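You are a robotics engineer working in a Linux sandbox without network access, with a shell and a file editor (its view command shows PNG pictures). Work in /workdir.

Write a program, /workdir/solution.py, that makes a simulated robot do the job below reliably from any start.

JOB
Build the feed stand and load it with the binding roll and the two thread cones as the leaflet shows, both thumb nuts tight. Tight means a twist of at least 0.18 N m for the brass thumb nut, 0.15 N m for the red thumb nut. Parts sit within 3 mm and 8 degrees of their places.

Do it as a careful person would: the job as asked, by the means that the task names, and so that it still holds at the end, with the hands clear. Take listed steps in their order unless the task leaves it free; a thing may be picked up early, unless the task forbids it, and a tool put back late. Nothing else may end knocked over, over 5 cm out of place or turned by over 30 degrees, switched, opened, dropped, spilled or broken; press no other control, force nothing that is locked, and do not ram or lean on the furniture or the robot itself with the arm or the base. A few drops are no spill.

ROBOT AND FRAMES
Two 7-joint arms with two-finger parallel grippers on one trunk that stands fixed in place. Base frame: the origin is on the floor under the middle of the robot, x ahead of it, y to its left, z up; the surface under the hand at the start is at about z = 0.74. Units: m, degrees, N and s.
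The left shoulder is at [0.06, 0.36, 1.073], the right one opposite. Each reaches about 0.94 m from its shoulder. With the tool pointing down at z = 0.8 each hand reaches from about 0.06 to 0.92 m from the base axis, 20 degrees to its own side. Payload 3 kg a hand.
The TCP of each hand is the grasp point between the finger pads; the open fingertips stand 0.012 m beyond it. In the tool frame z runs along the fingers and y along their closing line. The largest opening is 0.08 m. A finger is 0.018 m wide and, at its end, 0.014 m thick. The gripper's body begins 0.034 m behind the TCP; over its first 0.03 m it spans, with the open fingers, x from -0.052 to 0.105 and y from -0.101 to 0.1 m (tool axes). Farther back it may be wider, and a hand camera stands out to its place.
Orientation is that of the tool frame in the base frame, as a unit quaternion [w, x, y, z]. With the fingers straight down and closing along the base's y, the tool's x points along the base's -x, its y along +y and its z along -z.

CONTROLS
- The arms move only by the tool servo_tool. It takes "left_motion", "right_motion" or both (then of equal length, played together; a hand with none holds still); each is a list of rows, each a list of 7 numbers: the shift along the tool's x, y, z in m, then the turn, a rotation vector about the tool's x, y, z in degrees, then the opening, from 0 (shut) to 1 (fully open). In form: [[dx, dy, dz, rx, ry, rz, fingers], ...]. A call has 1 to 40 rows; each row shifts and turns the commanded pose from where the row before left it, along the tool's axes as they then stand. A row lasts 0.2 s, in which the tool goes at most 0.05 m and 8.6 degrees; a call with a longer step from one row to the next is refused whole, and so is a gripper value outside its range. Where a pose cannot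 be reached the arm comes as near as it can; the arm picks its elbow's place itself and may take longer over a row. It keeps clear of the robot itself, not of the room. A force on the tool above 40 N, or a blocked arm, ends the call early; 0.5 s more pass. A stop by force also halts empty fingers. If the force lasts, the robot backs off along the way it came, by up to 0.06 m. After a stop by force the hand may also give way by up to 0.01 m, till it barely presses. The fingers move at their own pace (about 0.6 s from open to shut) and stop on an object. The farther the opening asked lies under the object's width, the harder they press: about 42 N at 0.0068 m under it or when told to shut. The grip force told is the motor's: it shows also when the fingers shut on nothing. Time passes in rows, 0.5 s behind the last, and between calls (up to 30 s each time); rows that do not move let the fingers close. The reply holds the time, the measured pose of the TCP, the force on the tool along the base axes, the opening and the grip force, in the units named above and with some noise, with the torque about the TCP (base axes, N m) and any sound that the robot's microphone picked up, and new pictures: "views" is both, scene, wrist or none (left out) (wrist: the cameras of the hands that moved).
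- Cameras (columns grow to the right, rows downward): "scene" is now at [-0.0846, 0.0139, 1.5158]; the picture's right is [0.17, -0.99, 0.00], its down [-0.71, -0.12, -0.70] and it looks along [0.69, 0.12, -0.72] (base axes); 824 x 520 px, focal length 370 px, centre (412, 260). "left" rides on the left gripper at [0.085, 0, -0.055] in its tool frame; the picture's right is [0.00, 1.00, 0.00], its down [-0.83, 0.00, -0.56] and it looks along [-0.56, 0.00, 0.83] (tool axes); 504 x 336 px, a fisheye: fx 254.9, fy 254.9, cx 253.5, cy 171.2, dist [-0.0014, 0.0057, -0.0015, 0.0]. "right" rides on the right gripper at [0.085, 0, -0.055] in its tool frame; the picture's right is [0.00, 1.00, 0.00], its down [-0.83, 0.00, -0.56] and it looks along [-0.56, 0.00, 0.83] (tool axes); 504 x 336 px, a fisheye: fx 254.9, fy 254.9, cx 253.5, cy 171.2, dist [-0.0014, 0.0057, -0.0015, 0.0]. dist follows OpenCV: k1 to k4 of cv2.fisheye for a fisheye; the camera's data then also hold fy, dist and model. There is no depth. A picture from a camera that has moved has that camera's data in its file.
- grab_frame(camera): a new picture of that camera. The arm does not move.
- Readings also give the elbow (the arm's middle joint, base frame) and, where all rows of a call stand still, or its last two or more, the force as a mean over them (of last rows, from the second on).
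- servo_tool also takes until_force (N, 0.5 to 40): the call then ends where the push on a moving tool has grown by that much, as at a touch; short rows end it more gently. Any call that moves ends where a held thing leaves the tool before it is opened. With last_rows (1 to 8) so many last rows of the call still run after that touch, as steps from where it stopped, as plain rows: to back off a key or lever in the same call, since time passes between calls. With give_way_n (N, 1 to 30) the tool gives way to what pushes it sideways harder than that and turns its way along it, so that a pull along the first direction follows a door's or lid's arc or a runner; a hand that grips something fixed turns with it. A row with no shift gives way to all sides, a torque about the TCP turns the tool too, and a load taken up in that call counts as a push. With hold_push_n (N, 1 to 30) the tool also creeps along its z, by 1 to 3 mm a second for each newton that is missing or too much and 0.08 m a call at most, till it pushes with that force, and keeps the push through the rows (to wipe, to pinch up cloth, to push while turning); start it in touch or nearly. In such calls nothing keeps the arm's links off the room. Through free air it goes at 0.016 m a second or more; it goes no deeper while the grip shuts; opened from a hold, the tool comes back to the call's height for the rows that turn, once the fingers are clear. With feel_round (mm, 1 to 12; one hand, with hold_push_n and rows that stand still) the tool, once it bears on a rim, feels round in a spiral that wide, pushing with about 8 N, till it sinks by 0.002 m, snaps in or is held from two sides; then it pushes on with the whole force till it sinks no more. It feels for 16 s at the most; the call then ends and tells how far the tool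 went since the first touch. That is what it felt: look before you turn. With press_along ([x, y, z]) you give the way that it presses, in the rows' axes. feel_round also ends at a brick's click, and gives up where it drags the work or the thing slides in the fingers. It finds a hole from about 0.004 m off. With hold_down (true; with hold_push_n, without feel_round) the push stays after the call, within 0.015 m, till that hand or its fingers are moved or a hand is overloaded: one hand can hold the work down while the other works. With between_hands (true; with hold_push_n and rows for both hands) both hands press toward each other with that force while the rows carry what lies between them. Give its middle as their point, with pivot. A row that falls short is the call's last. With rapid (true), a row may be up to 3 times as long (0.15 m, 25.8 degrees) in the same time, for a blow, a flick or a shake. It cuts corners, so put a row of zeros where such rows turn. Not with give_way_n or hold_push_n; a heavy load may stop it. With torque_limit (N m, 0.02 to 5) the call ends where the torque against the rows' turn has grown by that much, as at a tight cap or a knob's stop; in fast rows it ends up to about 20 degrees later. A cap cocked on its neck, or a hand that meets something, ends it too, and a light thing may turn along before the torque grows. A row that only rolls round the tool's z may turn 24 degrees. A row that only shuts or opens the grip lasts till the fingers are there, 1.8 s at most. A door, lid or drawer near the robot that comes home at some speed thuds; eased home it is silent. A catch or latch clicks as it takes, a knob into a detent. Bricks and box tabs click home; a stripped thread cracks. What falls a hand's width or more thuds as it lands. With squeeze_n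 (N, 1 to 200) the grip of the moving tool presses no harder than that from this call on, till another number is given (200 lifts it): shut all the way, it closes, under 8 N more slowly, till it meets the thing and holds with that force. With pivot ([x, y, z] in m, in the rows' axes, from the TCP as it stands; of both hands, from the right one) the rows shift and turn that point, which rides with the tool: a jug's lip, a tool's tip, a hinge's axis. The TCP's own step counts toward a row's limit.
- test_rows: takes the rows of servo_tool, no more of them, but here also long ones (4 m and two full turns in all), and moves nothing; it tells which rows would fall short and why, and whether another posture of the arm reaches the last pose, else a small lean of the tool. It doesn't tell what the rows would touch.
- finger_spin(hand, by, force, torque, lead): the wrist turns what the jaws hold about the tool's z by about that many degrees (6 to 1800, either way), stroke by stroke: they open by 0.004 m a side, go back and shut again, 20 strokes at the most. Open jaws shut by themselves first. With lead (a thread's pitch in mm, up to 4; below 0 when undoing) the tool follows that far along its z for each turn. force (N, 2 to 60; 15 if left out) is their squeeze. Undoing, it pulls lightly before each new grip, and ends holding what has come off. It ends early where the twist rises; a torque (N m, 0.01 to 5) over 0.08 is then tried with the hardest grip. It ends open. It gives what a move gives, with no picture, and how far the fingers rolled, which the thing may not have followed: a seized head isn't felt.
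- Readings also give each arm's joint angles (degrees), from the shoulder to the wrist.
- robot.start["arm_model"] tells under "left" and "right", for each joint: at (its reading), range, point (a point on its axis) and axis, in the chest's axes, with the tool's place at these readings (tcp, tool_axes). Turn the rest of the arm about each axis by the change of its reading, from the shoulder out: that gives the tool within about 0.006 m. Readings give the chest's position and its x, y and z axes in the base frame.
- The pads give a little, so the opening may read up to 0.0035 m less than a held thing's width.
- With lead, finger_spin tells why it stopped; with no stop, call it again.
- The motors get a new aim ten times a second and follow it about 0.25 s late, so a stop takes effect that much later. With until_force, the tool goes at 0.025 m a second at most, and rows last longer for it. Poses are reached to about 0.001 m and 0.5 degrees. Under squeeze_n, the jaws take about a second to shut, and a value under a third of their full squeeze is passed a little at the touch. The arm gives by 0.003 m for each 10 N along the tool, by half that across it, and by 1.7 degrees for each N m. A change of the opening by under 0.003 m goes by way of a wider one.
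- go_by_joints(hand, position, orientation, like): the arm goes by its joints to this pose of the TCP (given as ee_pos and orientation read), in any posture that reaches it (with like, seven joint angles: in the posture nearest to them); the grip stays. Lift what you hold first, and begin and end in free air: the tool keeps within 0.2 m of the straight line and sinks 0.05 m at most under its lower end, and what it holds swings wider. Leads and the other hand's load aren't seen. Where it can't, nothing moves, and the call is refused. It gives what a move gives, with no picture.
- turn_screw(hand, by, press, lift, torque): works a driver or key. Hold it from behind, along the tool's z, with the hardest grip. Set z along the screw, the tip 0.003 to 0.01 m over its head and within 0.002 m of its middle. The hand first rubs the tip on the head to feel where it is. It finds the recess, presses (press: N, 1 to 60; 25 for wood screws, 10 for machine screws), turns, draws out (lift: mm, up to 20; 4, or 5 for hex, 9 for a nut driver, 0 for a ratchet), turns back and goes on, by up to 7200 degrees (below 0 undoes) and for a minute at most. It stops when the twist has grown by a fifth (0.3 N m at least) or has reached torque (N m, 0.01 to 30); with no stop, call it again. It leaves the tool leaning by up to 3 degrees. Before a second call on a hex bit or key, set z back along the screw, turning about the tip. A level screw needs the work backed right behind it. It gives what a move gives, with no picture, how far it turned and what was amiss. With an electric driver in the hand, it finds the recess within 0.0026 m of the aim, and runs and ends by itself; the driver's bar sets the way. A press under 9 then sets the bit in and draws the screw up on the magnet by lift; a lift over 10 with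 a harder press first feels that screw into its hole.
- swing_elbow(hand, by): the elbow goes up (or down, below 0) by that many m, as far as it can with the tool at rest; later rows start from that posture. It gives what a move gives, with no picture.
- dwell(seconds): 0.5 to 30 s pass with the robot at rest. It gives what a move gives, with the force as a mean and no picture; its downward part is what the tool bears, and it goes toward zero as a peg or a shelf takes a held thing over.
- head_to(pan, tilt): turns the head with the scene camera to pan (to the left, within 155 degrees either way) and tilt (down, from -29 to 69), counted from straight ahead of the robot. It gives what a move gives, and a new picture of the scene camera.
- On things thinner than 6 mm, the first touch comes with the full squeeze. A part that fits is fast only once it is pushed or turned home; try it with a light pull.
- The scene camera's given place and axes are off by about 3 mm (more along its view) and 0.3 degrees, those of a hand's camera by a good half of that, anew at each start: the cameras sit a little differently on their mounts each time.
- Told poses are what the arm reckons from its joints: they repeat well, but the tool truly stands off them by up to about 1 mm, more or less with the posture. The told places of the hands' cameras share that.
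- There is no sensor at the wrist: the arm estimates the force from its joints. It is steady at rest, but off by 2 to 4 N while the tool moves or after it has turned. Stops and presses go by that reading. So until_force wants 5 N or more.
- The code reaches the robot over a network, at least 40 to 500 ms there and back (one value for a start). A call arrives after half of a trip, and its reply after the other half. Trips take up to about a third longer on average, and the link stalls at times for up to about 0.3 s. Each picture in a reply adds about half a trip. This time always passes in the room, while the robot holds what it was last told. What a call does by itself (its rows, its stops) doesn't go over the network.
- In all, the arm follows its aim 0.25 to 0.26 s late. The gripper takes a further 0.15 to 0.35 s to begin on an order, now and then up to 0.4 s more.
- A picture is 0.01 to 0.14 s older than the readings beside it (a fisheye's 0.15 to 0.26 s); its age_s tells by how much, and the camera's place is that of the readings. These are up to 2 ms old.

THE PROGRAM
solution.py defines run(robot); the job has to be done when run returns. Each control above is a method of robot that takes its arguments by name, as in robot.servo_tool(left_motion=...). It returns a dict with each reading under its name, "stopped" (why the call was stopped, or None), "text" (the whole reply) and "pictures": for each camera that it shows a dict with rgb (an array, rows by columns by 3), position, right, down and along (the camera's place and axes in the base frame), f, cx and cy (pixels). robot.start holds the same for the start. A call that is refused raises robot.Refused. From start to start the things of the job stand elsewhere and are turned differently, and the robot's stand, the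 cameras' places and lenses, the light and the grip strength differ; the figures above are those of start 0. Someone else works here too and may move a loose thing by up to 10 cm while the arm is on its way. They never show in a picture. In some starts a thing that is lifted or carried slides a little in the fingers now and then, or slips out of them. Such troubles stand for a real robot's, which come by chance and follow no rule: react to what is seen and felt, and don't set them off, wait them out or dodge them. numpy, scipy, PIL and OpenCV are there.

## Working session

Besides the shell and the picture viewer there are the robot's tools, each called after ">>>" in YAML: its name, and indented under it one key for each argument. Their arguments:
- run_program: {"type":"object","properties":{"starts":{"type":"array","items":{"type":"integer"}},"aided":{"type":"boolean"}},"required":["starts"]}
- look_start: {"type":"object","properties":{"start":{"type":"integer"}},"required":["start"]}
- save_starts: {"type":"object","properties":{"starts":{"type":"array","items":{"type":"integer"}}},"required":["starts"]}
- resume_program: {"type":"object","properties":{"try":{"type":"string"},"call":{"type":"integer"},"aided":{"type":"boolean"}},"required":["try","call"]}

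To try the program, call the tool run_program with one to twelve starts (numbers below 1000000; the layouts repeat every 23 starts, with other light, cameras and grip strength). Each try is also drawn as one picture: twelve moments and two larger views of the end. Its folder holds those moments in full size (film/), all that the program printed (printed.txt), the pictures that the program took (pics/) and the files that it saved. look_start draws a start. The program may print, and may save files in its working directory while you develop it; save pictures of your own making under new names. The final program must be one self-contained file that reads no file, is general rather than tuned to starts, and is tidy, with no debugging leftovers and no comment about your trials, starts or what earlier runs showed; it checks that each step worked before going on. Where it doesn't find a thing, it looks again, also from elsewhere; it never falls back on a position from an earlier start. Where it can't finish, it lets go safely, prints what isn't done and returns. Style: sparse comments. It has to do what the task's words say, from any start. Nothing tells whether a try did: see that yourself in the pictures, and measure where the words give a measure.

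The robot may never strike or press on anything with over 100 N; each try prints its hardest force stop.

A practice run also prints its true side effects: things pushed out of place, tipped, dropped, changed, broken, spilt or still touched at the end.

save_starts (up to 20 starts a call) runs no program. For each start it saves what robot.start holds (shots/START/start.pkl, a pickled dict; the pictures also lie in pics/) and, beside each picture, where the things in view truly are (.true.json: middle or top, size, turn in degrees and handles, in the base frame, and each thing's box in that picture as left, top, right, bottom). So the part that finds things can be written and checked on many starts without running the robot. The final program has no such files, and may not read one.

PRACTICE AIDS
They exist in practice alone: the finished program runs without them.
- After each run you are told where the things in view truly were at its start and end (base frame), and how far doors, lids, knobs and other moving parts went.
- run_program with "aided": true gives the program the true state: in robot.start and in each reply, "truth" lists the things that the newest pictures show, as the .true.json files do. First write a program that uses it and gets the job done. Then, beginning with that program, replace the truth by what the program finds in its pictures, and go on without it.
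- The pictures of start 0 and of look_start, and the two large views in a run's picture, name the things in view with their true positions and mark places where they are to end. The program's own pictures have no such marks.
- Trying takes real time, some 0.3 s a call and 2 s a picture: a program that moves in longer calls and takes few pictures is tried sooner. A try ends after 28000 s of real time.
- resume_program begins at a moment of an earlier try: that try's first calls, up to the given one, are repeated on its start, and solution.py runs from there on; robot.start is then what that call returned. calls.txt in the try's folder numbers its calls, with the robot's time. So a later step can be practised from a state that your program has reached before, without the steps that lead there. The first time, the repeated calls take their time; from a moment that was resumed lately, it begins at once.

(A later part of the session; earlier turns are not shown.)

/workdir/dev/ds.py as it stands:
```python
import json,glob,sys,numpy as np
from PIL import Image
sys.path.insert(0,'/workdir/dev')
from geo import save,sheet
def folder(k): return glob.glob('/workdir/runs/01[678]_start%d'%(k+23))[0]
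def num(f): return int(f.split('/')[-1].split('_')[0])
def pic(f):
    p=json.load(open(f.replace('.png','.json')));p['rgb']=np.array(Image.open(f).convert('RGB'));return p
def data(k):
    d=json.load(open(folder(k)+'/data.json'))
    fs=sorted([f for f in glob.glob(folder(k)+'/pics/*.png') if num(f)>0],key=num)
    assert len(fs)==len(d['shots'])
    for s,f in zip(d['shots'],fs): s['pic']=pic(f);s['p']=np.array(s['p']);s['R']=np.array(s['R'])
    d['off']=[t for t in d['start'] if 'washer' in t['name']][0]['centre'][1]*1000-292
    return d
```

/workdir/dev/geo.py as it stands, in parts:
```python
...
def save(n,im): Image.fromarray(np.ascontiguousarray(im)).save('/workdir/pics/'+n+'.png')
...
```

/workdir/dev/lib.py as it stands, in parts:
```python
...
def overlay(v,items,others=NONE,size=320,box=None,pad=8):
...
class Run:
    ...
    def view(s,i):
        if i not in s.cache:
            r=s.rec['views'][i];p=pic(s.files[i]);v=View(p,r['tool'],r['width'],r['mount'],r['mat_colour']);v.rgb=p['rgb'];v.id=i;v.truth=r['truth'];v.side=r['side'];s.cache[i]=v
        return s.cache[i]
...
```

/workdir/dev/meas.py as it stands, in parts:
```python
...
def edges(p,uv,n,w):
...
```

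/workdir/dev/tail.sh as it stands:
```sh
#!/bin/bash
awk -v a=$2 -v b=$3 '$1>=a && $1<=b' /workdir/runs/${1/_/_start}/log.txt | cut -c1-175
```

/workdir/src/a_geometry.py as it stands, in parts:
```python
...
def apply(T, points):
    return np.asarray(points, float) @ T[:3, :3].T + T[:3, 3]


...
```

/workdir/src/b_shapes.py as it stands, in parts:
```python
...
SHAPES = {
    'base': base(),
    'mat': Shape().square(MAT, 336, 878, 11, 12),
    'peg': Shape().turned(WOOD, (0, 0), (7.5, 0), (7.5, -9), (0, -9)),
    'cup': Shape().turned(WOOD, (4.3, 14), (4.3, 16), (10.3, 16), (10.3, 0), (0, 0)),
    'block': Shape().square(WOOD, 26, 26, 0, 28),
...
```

View /workdir/runs/023_start5/film.png

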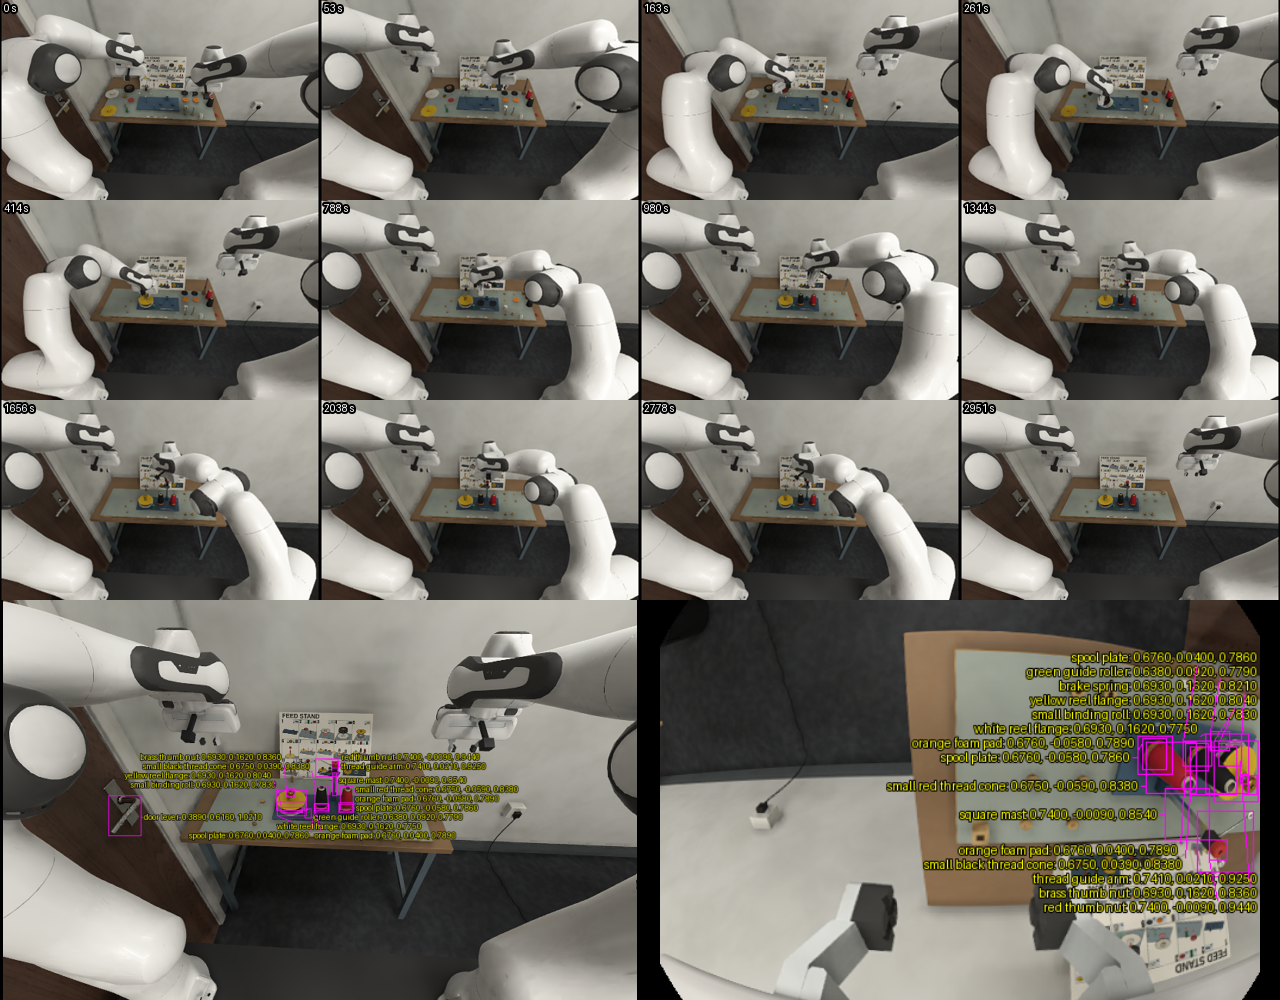

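```bash
cd /workdir/runs; for s in 0 1 2 3 5 6 12 16; do echo $s $(stat -c %y 023_start$s/log.txt | cut -c12-19) $(stat -c %y 023_start$s/film.png | cut -c12-19) $(ls -t --time-style=full-iso -l 023_start$s/pics | tail -1 | cut -d' ' -f7- | cut -c1-30); done; cd ../dev; grep -h "onpost red nut\|TROUBLE\|STOPPED" ../runs/023_start1/log.txt | tail -32 | cut -c1-120 | head -24; grep -A12 -m1 "touch.*961.9" ../runs/023_start1/log.txt | cut -c1-130; for s in 2 3 16; do grep -B5 "white flange slipped" ../runs/023_start$s/log.txt | cut -c1-200; done; ./tail.sh 023_0 335 360
```

```text
0 13:46:36 00:00:00 00:00:00.000000000 +0000 403_r
1 14:33:42 00:00:00 00:00:00.000000000 +0000 884_r
2 13:49:51 00:00:00 00:00:00.000000000 +0000 486_l
3 14:55:24 00:00:00 00:00:00.000000000 +0000 993_l
5 15:26:08 00:00:00 00:00:00.000000000 +0000 986_r
6 13:51:32 00:00:00 00:00:00.000000000 +0000 456_l
12 13:30:24 00:00:00 00:00:00.000000000 +0000 110_l
16 13:56:03 00:00:00 00:00:00.000000000 +0000 528_l
 476  1031   onpost red nut [-0.2, -0.1, 3.3] t0.4 score 0.81 share 0.44 
 492  1066   onpost red nut [-0.2, -0.0, 2.5] t0.5 score 0.80 share 0.42 
 508  1101   onpost red nut [-0.2, -0.0, 2.3] t0.5 score 0.77 share 0.40 
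 524  1135   onpost red nut [-0.3, 0.0, 2.5] t0.5 score 0.78 share 0.43 
 540  1169   onpost red nut [-0.1, -0.2, 2.4] t0.5 score 0.79 share 0.41 
 556  1204   onpost red nut [-0.2, -0.1, 2.2] t0.5 score 0.78 share 0.41 
 556  1204 TROUBLE the red nut does not go down
 563  1223   onpost red nut [-1.1, -0.7, 2.7] t0.7 score 0.85 share 0.38 
 580  1259   onpost red nut [0.1, -0.2, 5.1] t0.7 score 0.75 share 0.42 
 596  1295   onpost red nut [0.3, -0.2, 5.2] t0.8 score 0.75 share 0.39 
 612  1329   onpost red nut [0.2, -0.2, 6.0] t0.9 score 0.83 share 0.45 
 628  1362   onpost red nut [0.2, -0.3, 6.4] t1.2 score 0.83 share 0.38 
 644  1396   onpost red nut [0.2, -0.5, 6.7] t1.4 score 0.82 share 0.43 
 660  1430   onpost red nut [0.3, -0.5, 7.1] t1.5 score 0.82 share 0.43 
 676  1464   onpost red nut [0.2, -0.4, 7.0] t1.6 score 0.77 share 0.45 
 692  1499   onpost red nut [0.2, -0.5, 6.9] t1.6 score 0.81 share 0.45 
 708  1533   onpost red nut [0.1, -0.7, 7.0] t1.8 score 0.82 share 0.48 
 708  1533 TROUBLE the red nut does not go down
 713  1551   onpost red nut [-2.7, -0.9, 3.2] t1.7 score 0.84 share 0.33 
 722  1570 STOPPED stopped in row 9 (right hand): the held thing left the tool; the commanded pose is now the measured o
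 723  1572 TROUBLE the right arm refused a move: row 1 steps farther than a row can; nothing moved
 728  1586   onpost red nut [-2.6, -0.9, 2.8] t1.5 score 0.78 share 0.32 
 745  1623   onpost red nut [0.3, -0.6, 7.1] t1.8 score 0.77 share 0.40 
 748  1628 STOPPED stopped in row 8 (right hand): the held thing left the tool; the commanded pose is now the measured o
 412   892   touch left 3.6 F [0.6, -0.4, 2.8] z 961.9 stop
 415   898     stroke 11 w 25.5 F [-0.6, -1.1, 7.7] M [-0.25, 0.11, -0.1] z 961.0 11.3
 420   909     stroke 11 w 25.8 F [0.2, -1.5, 5.3] M [-0.29, -0.11, 0.01] z 958.2 8.1
 425   919     stroke 11 w 25.8 F [-0.1, -2.5, 5.2] M [-0.02, -0.02, -0.08] z 959.1 7.5
 428   925   host base [0.1, -0.2, 0.2] [-0.0, -0.0, -0.1] share 0.71 at [693.8, 60.9, 752.6] t0.0
 428   925   host mast [0.5, -0.1, -0.0] [0.0, 0.2, -0.1] share 0.57 at [739.9, -10.7, 766.1] t0.1
 428   925   onpost red nut [-0.4, 0.1, 8.6] t0.4 score 0.85 share 0.52 
 431   933     stroke 11 w 25.8 F [-1.3, -2.6, 5.5] M [-0.14, -0.22, -0.05] z 959.5 7.6
 436   945     stroke 11 w 25.8 F [0.6, -2.6, 4.7] M [-0.25, -0.08, -0.11] z 957.0 7.9
 441   955     stroke 11 w 25.8 F [1.3, -2.0, 4.4] M [-0.03, -0.1, -0.11] z 957.5 7.6
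 444   962   host base [-0.3, -0.2, 0.1] [-0.0, -0.0, 0.0] share 0.67 at [693.6, 60.6, 752.7] t0.0
 444   962   host mast [0.5, 0.7, -0.0] [-0.2, 0.2, -0.1] share 0.69 at [739.6, -10.9, 766.2] t0.3
 444   962   onpost red nut [-0.2, -0.1, 6.0] t0.5 score 0.84 share 0.41 
  57   163 PLAN white flange white flange left cost 2.3 pitch 9 from [842.0, 455.0, 752.0] 
  58   169   inspect white flange [-0.5, 0.6, -0.4] [0.2, -0.3, 0.0] score 0.75 share 0.26 TRUE-est [-0.5, -1.3, -1.4] tilt 11
  59   172   inspect white flange [-0.1, 0.2, -0.1] [0.1, 0.1, -0.0] score 0.75 share 0.24 TRUE-est [-0.4, -1.5, -1.4] tilt 11
  62   177   grip w 36.7 (38.0) F [-1.7, -0.5, 1.6] 22.7
  64   181 STOPPED stopped in row 7 (left hand): the held thing left the tool; the commanded pose is now the measured one [828.8, 434.3, 893.6]
  64   181 TROUBLE the white flange slipped out of the fingers
  61   161 PLAN white flange white flange left cost 1.7 pitch 0 from [838.0, 508.0, 754.0] 
  62   166   inspect white flange [-1.1, 0.4, -0.6] [0.3, -0.4, 0.0] score 0.76 share 0.27 TRUE-est [-0.2, -0.3, -2.2] tilt 0
  63   169   inspect white flange [0.1, -0.1, 0.1] [0.1, 0.1, -0.0] score 0.73 share 0.21 TRUE-est [-0.3, -0.2, -2.3] tilt 0
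  66   174   grip w 37.4 (38.0) F [-0.2, -0.8, 0.5] 23.0
  67   176 STOPPED stopped in row 5 (left hand): the held thing left the tool; the commanded pose is now the measured one [838.6, 508.3, 816.3]
  67   176 TROUBLE the white flange slipped out of the fingers
--
  72   190 PLAN white flange white flange left cost 1.7 pitch 0 from [839.0, 509.0, 753.0] 
  73   197   inspect white flange [-0.3, -0.2, 0.3] [-0.3, -0.0, -0.0] score 0.74 share 0.26 TRUE-est [-0.5, -0.3, -2.0] tilt 0
  74   200   inspect white flange [0.1, -0.1, 0.2] [0.0, 0.2, -0.0] score 0.72 share 0.21 TRUE-est [-0.6, -0.3, -2.2] tilt 0
  77   205   grip w 37.0 (38.0) F [-2.1, -0.5, 2.8] 21.5
  78   207 STOPPED stopped in row 5 (left hand): the held thing left the tool; the commanded pose is now the measured one [838.6, 509.0, 815.6]
  78   207 TROUBLE the white flange slipped out of the fingers
  57   162 PLAN white flange white flange left cost 1.2 pitch 0 from [811.0, 536.0, 751.0] 
  58   168   inspect white flange [0.5, -0.5, -0.1] [0.3, -0.3, 0.0] score 0.84 share 0.26 TRUE-est [0.4, 0.3, -0.0] tilt 0
  59   172   inspect white flange [0.1, -0.1, 0.2] [-0.0, 0.2, -0.0] score 0.84 share 0.25 TRUE-est [0.2, 0.4, -0.3] tilt 0
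  62   177   grip w 37.3 (38.0) F [1.1, 1.3, 0.2] 23.1
  63   179 STOPPED stopped in row 5 (left hand): the held thing left the tool; the commanded pose is now the measured one [811.3, 536.2, 812.6]
  63   179 TROUBLE the white flange slipped out of the fingers
 335   730   down left 1.5 F [-0.2, 0.4, 1.2] z 825.1 
 338   735   onpost holder [0.4, 0.1, 1.1] t0.5 score 0.60 share 0.43 TRUE-est [0.8, 1.4, -1.2] tilt 0
 338   735 PLAN holder holder right cost 6.1 pitch 45 from [843.0, -391.0, 756.0] 
 340   743   inspect holder [-1.3, 0.9, 0.5] [-0.3, -0.2, 1.5] score 0.45 share 0.01 TRUE-est [0.0, 0.2, 0.2] tilt 96
 343   754   onpost holder [-0.0, -0.0, -1.5] t0.8 score 0.00 share 0.00 TRUE-est [0.6, 99.4, 2.0] tilt 0
 343   754 found holder 0.92 [840.4, -389.8, 756.5] t95 False
 343   754 PLAN holder holder right cost 6.2 pitch 52 from [840.0, -390.0, 757.0] 
 344   760   inspect holder [1.2, 0.2, 0.3] [0.7, 0.0, -0.6] score 0.45 share 0.01 TRUE-est [-0.6, -0.5, 0.5] tilt 96
 347   771   onpost holder [-0.0, -0.0, -1.5] t0.8 score 0.00 share 0.00 TRUE-est [0.6, 99.4, 2.0] tilt 0
 347   771 found holder 0.93 [840.3, -390.1, 756.5] t95 False
 347   771 PLAN holder holder right cost 6.2 pitch 52 from [840.0, -390.0, 756.0] 
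 348   778   inspect holder [4.8, 3.4, -2.3] [-3.0, 0.1, 2.4] score 0.45 share 0.02 TRUE-est [-5.0, -3.1, 1.8] tilt 96
 351   789   onpost holder [-0.0, -0.0, -1.5] t0.8 score 0.00 share 0.00 TRUE-est [0.6, 99.4, 2.0] tilt 0
 351   789 found holder 0.93 [840.3, -389.9, 756.5] t95 False
 351   789 PLAN holder holder right cost 6.2 pitch 52 from [840.0, -390.0, 757.0] 
 352   795   inspect holder [1.1, -0.0, 0.5] [1.1, 0.0, -0.7] score 0.44 share 0.01 TRUE-est [-0.3, -0.3, 0.5] tilt 96
 355   807   onpost holder [0.0, 0.1, 4.5] t0.8 score 0.00 share 0.04 TRUE-est [0.6, 99.4, -4.0] tilt 0
 355   807 found holder 0.93 [840.3, -389.8, 756.5] t95 False
 355   807 PLAN holder holder right cost 6.2 pitch 52 from [840.0, -390.0, 757.0] 
 356   813   inspect holder [1.2, -0.1, 0.2] [0.3, 0.0, -0.4] score 0.45 share -0.01 TRUE-est [-0.4, -0.2, 0.5] tilt 96
```

```bash
cd /workdir/dev; cat > t33.py <<'E'
from lib import *
r=Run('023_1');ims=[]
# leaflet from the guide lookouts
for i in (390,391):
    v=r.view(i);ims.append(cv2.resize((255*(v.rgb/255.)**0.8).astype(np.uint8),None,fx=1.55,fy=1.55,interpolation=cv2.INTER_CUBIC))
import PIL.Image
top=np.hstack(ims);ims=[]
for f in [f for f in r.fits if f['name']=='red nut'][:6]:
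    v=r.view(f['views'][-1]);sh=SHAPES['red nut'];box=apply(f['T'],sh.edges[:,:3]*[1.5,1.5,2]-[0,0,12]);ims.append(overlay(v,[(sh,f['T'])],f['others'],260,box))
b=np.hstack(ims);PIL.Image.fromarray(np.vstack([top[:,:b.shape[1]],b])).save('/workdir/pics/show.png')
E
OMP_NUM_THREADS=1 python t33.py; ls ../pics | head -80 | tr '\n' ' '
```

```text
a.png b.png dims.png ov0.png show.png spr.png t.png t0.png t1.png t2.png 
```

View /workdir/pics/show.png

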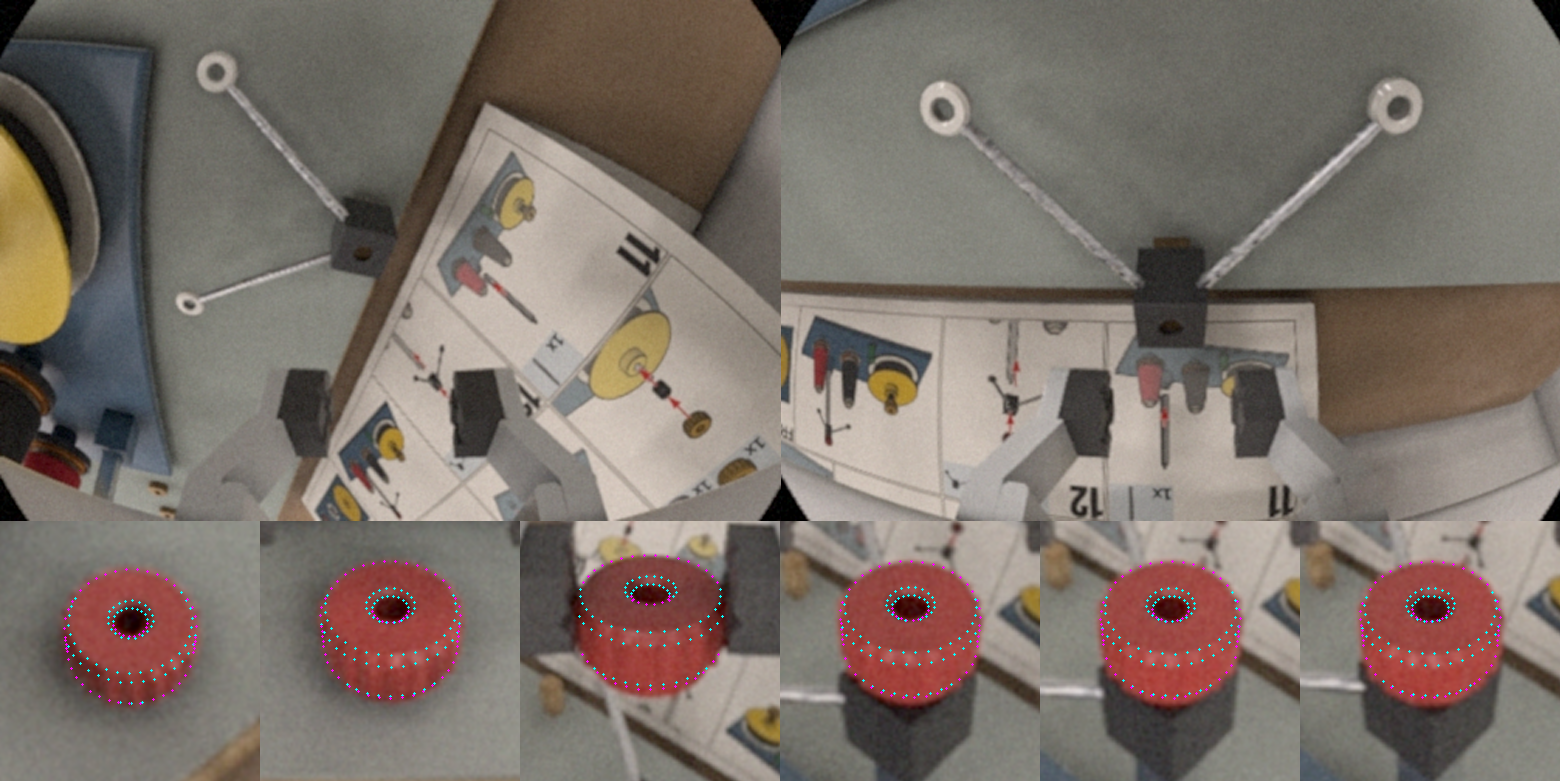

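```bash
cd /workdir && wc -l src/* && cat src/h_job.py
```

```text
   90 src/a_geometry.py
  216 src/b_shapes.py
  243 src/c_vision.py
  243 src/d_bench.py
  159 src/e_arm.py
  262 src/f_plan.py
  166 src/g_eyes.py
  265 src/h_job.py
 1644 total

# ---------------------------------------------------------------- the job

# Each step: the part, its post, the height of its foot over the base's foot, and the height at which it meets the post.
Step = namedtuple('Step', 'name post foot entry')
STEPS = [Step(*step) for step in [
    ('roller', ROLLER_PIN, 12, 47), ('washer', SPINDLE, 12, 86), ('white flange', SPINDLE, 16, 86),
    ('roll', SPINDLE, 31, 86), ('yellow flange', SPINDLE, 44, 86), ('spring', SPINDLE, 61, 86),
    ('brass nut', SPINDLE, 78.3, 86),
    *[(name, socket, *heights) for name, *heights in (('pin', 12, 29.6), ('plate', 30, 96), ('pad', 33, 96), ('holder', 41, 96))
      for socket in SOCKETS],
    ('black cone', SOCKETS[0], 41, 96), ('red cone', SOCKETS[1], 41, 96),
    ('mast', MAST_SOCKET, 12, 42), ('guide', MAST_SOCKET, 161, 180), ('red nut', MAST_SOCKET, 183, 192.5)]]
THREADS = {'brass nut': (1.25, 0.18), 'red nut': (1.0, 0.15)}  # pitch, and the least twist in N m
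TRIES = 5


class Job:
    def __init__(self, robot):
        self.bench, self.arms = Bench(), [Arm(robot, side) for side in ('left', 'right')]
        self.planner = Planner(self.bench, self.arms)
        self.eyes = Eyes(self.bench, self.arms, self.planner)

    def pick(self, plan):
        """Takes a part as planned, unless it turns out to lie otherwise."""
        arm, thing, eyes = plan.arm, plan.thing, self.eyes
        on_part, out = inverse(thing.T) @ plan.tool, way_out(thing)
        arm.opening, views = plan.grip.width + FINGER_ROOM, []
        for lookout in (self.planner.lookout(arm, plan.tool, out), None):
            views.append(eyes.travel(arm, shifted(thing.T @ on_part, 28 * out) if lookout is None else lookout, look=True))
            if not eyes.inspect(thing, views):
                thing.lose()
                return False
            change = inverse(plan.tool) @ thing.T @ on_part
            if np.linalg.norm(change[:3, 3]) > 5 or tilt(change) > 6:
                return False
        tool = thing.T @ on_part
        arm.move(shifted(tool, 20 * out))
        if arm.feel(tool, 4, 10) > 2.5 and arm.feel(tool, 2, 10) > 2.5:
            arm.bumps.append(arm.tool)
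            raise Trouble(f'the fingers met something at the {thing.name}')
        arm.fingers(0, squeeze_n=GRASPS[thing.name][1])
        log('grip', arm, plan)
        if not -6 < arm.width - plan.grip.width < 4:
            thing.lose()
            raise Trouble(f'the fingers missed the {thing.name}')
        rise = max(45, thing.goal.entry - thing.goal.height(thing) + 25 if thing.goal else 0)
        self.bench.lift(thing)
        arm.held, arm.grip_width, thing.goal = thing, plan.grip.width, None
        arm.hold = shifted(inverse(on_part), (inverse(arm.tool) @ tool)[:3, 3] * [1, 0, 1])
        arm.move(shifted(arm.tool, rise * out), step=12)
        return True

    def lower(self, arm, goal):
        """Brings the held part onto its goal, down to where it can be let go."""
        thing, misses = arm.held, 0
        for _ in range(7):
            cost, spin, release = self.planner.placing(arm, thing, inverse(arm.hold), arm.grip_width, goal)
            if cost == np.inf or misses > 2:
                break

            def at(height, nudge=0):
                aside = turn(z=nudge) @ [0.7 * (misses + 1) * bool(nudge), 0, height]
                return goal.T @ pose(aside) @ spin @ inverse(arm.hold)

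            view = self.eyes.travel(arm, at(goal.entry + HOVER), look=True)
            moved = self.eyes.inspect_hold(arm, view)
            if goal.host:
                self.eyes.inspect_host(goal, [view])
            if moved > 3:
                continue
            for nudge in ([0], [0, 90, 180, 270, 360], [45, 135, 225, 315])[misses]:
                arm.move(at(goal.entry + 6, nudge))
                log('aim', arm, goal)
                if goal.kind in ('mat', 'thread'):
                    left = arm.feel(at(goal.entry - 2, nudge), 1.2, 6)
                    log('touch', arm, left)
                    if left < 4.5 or goal.kind == 'mat':
                        return spin
                    continue
                left = arm.feel(at(goal.entry - 6, nudge), 1.2, 7)
                log('entry', arm, left)
                if left < 2:
                    arm.feel(at(release + 4), 5, 9)
                    left = arm.feel(at(release - (release == 0)), 1.5, 8)
                    log('down', arm, left)
                    return spin
            misses += 1
        raise Trouble(f'the {thing.name} would not go to its place')

    def let_go(self, arm):
        arm.held = None
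        arm.fingers(arm.grip_width + FINGER_ROOM)

    def put(self, arm, goal):
        thing = arm.held
        spin = self.lower(arm, goal)
        if goal.kind == 'thread':
            return self.screw(arm, goal)
        self.let_go(arm)
        clear = max(goal.T[2, 3] + goal.entry + 25 - thing.T[2, 3], 0) + 20
        thing.T = goal.T @ spin
        try:
            arm.move(raised(arm.tool, 20), step=10)
            view = arm.move(raised(arm.tool, clear), look=True)
            if goal.kind == 'hub':
                view = self.centre_roll(arm, goal, spin[:3, 3])
            if not (self.eyes.on_post(thing, goal, [view], 0) and thing.seated if goal.host else self.eyes.inspect(thing, [view])):
                raise Trouble(f'the {thing.name} does not sit in its place')
        except Trouble:
            thing.lose()
            raise

    def centre_roll(self, arm, goal, aside):
        """Pushes the roll with two fingers till it drops over the hub."""
        arm.opening = 60
        self.eyes.travel(arm, raised(goal.T @ pusher(aside, 72), 60))
        arm.move(goal.T @ pusher(aside, 72), step=15)
        arm.feel(goal.T @ pusher(aside, 52), 3, 9)
        left = arm.feel(goal.T @ pusher(aside, 45), 1.2, 8)
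        log('push', arm, left)
        return arm.move(goal.T @ pusher(aside, 54), raised(goal.T @ pusher(aside, 54), 85), step=25, look=True)

    def stroke(self, arm, start, squeeze, rate, count, stages=1):
        """Grips, turns clockwise, lets go and winds back. The fingers slip once the nut holds. Tells the most twist felt."""
        arm.move(start)
        arm.fingers(0, squeeze_n=squeeze)
        gripped, axis, moments = arm.width > arm.grip_width - 6, arm.tool, []
        for stage in range(stages):
            poses = [spun(axis, rate * (stage * count + k)) for k in range(1, count + 1)]
            arm.follow(poses + poses[-1:] * 3 * (stages > 1))
            moments.append(arm.moment[2])
        log('stroke', arm, squeeze)
        self.let_go(arm)
        twist, turned = max(moments) - arm.moment[2], rate * count * stages
        log('twist', _r(np.subtract(moments, arm.moment[2]), 2), arm.moment) if stages > 1 else None
        arm.follow([spun(axis, a) for a in np.linspace(turned, 0, int(turned / 20) + 2)[1:]])
        if not gripped:
            raise Trouble('the nut has left its post')
        return twist

    def screw(self, arm, goal):
        """Runs the nut down with a light grip till it sinks no more, then tightens it with a firm one."""
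        nut, axes, reach = arm.held, arm.tool[:3, :3], arm.hold[2, 3]
        (pitch, tight), height, arm.held = THREADS[nut.name], min(goal.height(nut) + 1, goal.entry), None

        def at(height):
            return pose(goal.T[:3, 3] + goal.T[:3, 2] * (height + reach), axes)

        try:
            for _ in range(9):
                for k in range(3):
                    self.stroke(arm, at(max(height - (k + 0.5) * pitch * 2 / 3, 0)), 11, 20, 12)
                view = arm.move(at(height + 25), look=True)
                self.eyes.inspect_host(goal, [view])
                if not self.eyes.on_post(nut, goal, [view], goal.entry + 3):
                    raise Trouble(f'the {nut.name} is not on its post')
                before, height = height, goal.height(nut)
                if before - height < 0.6 * pitch and height < 2:
                    break
            else:
                raise Trouble(f'the {nut.name} does not go down')
            twists = [self.stroke(arm, at(height), 34, 5, 3, 5) for _ in range(2)]
            log('twists', twists)
            if not self.eyes.on_post(nut, goal, [arm.move(at(height + 45), look=True)], 3):
                raise Trouble(f'the {nut.name} is not on its post')
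        except Trouble:
            nut.lose()
            raise
        nut.seated = True

    def screw_on(self, nut, goal):
        """Goes on with a nut that is already on its thread."""
        grip = grips(nut)[0]
        _, spin, arm = min(((*self.planner.placing(arm, nut, grip.tool, grip.width, goal)[:2], arm) for arm in self.arms), key=first)
        if spin is None:
            raise Trouble(f'the {nut.name} is out of reach')
        arm.opening, arm.grip_width, arm.hold = grip.width + FINGER_ROOM, grip.width, inverse(grip.tool)
        self.eyes.travel(arm, raised(goal.T @ spin @ grip.tool, goal.height(nut) + 25))
        arm.held = nut
        self.screw(arm, goal)

    def set_down(self, arm):
        """Puts the held part on a free place of the mat, upright if that can be done."""
        thing = arm.held
        arm.follow(arm.line(arm.tool, raised(arm.tool, 40), 15))
        for spot, _ in self.planner.spots(thing, arm.tool[:3, 3]):
            with suppress(Trouble):
                self.put(arm, spot)
            if not arm.held:
                return
        for spot, _ in self.planner.spots(thing, arm.tool[:3, 3]):
            with suppress(Trouble):
                end = thing.shape.rested(spot.T[:3, 3], thing.T[:3, :3], MAT_TOP) @ inverse(arm.hold)
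                self.eyes.travel(arm, raised(end, 30))
                arm.feel(raised(end, -10), 2, 6)
                thing.lose()
                return self.let_go(arm)

    def recover(self):
        """Frees the hands after a step has gone wrong."""
        for arm in self.arms:
            if arm.held:
                self.set_down(arm)
            if not arm.held and apart(arm.tool[:3, 3], arm.rest[:3, 3]) > 20:
                arm.fingers(min(max(arm.opening, arm.width + FINGER_ROOM), 80))
                arm.follow(arm.line(arm.tool, raised(arm.tool, max(30, 900 - arm.tool[2, 3])), 15))

    def undone(self):
        done = [part.goal.step for part in self.bench.parts if part.seated]
        return [step for step in STEPS if step not in done]

    def goal(self, step):
        kind = 'hub' if step.name == 'roll' else 'thread' if step.name in THREADS else 'post'
        for part in self.bench.parts:
            if part.seated and part.name in ('pin', 'mast') and part.goal.step.post == step.post:
                return Goal(part, pose(UP * (step.foot - part.goal.step.foot)), step.entry - step.foot, kind, step)
        return Goal(self.bench.base, pose((*step.post, step.foot)), step.entry - step.foot, kind, step)

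    def advance(self, step):
        """Makes the next move toward a step of the leaflet."""
        goal, parts = self.goal(step), self.bench.parts
        for part in parts:
            if part.T is None and (part.name == step.name or part.last is not None):
                taken = any(other.goal and other.goal.step == step for other in parts)
                self.eyes.seek(part, goal if part.name == step.name and not taken else None)
        if step not in self.undone():
            return
        things = [part for part in parts if part.name == step.name and not part.seated]
        things = [part for part in things if part.goal] or things
        if goal.kind == 'thread' and things[0].goal and goal.height(things[0]) < goal.entry - 2:
            return self.screw_on(things[0], goal)
        plan = self.planner.next_move(things, goal)
        log('plan', step.name, plan, goal)
        if not plan.arm:
            things[0].lose()
            raise Trouble(f'there is no way to take the {step.name}')
        if self.pick(plan):
            self.put(plan.arm, plan.goal)

    def build(self):
        tries = dict.fromkeys(STEPS, 0)
        try:
            self.eyes.survey()
            while steps := self.undone():
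                tries[steps[0]] += 1
                if tries[steps[0]] > TRIES or any(arm.held for arm in self.arms):
                    raise Trouble(f'the {steps[0].name} could not be fitted')
                try:
                    self.advance(steps[0])
                except Trouble as trouble:
                    print(f'Trying again: {trouble}.')
                    log('trouble', self)
                    with suppress(Trouble):
                        self.recover()
            print('The feed stand is built and loaded, and both thumb nuts are tight.')
        except Trouble as trouble:
            print(f'Stopped: {trouble}. Not fitted: {", ".join(step.name for step in self.undone())}.')
        for arm in self.arms:
            with suppress(Trouble):
                arm.move(raised(arm.tool, max(0, 1020 - arm.tool[2, 3])), arm.rest)


def run(robot):
    Job(robot).build()
```

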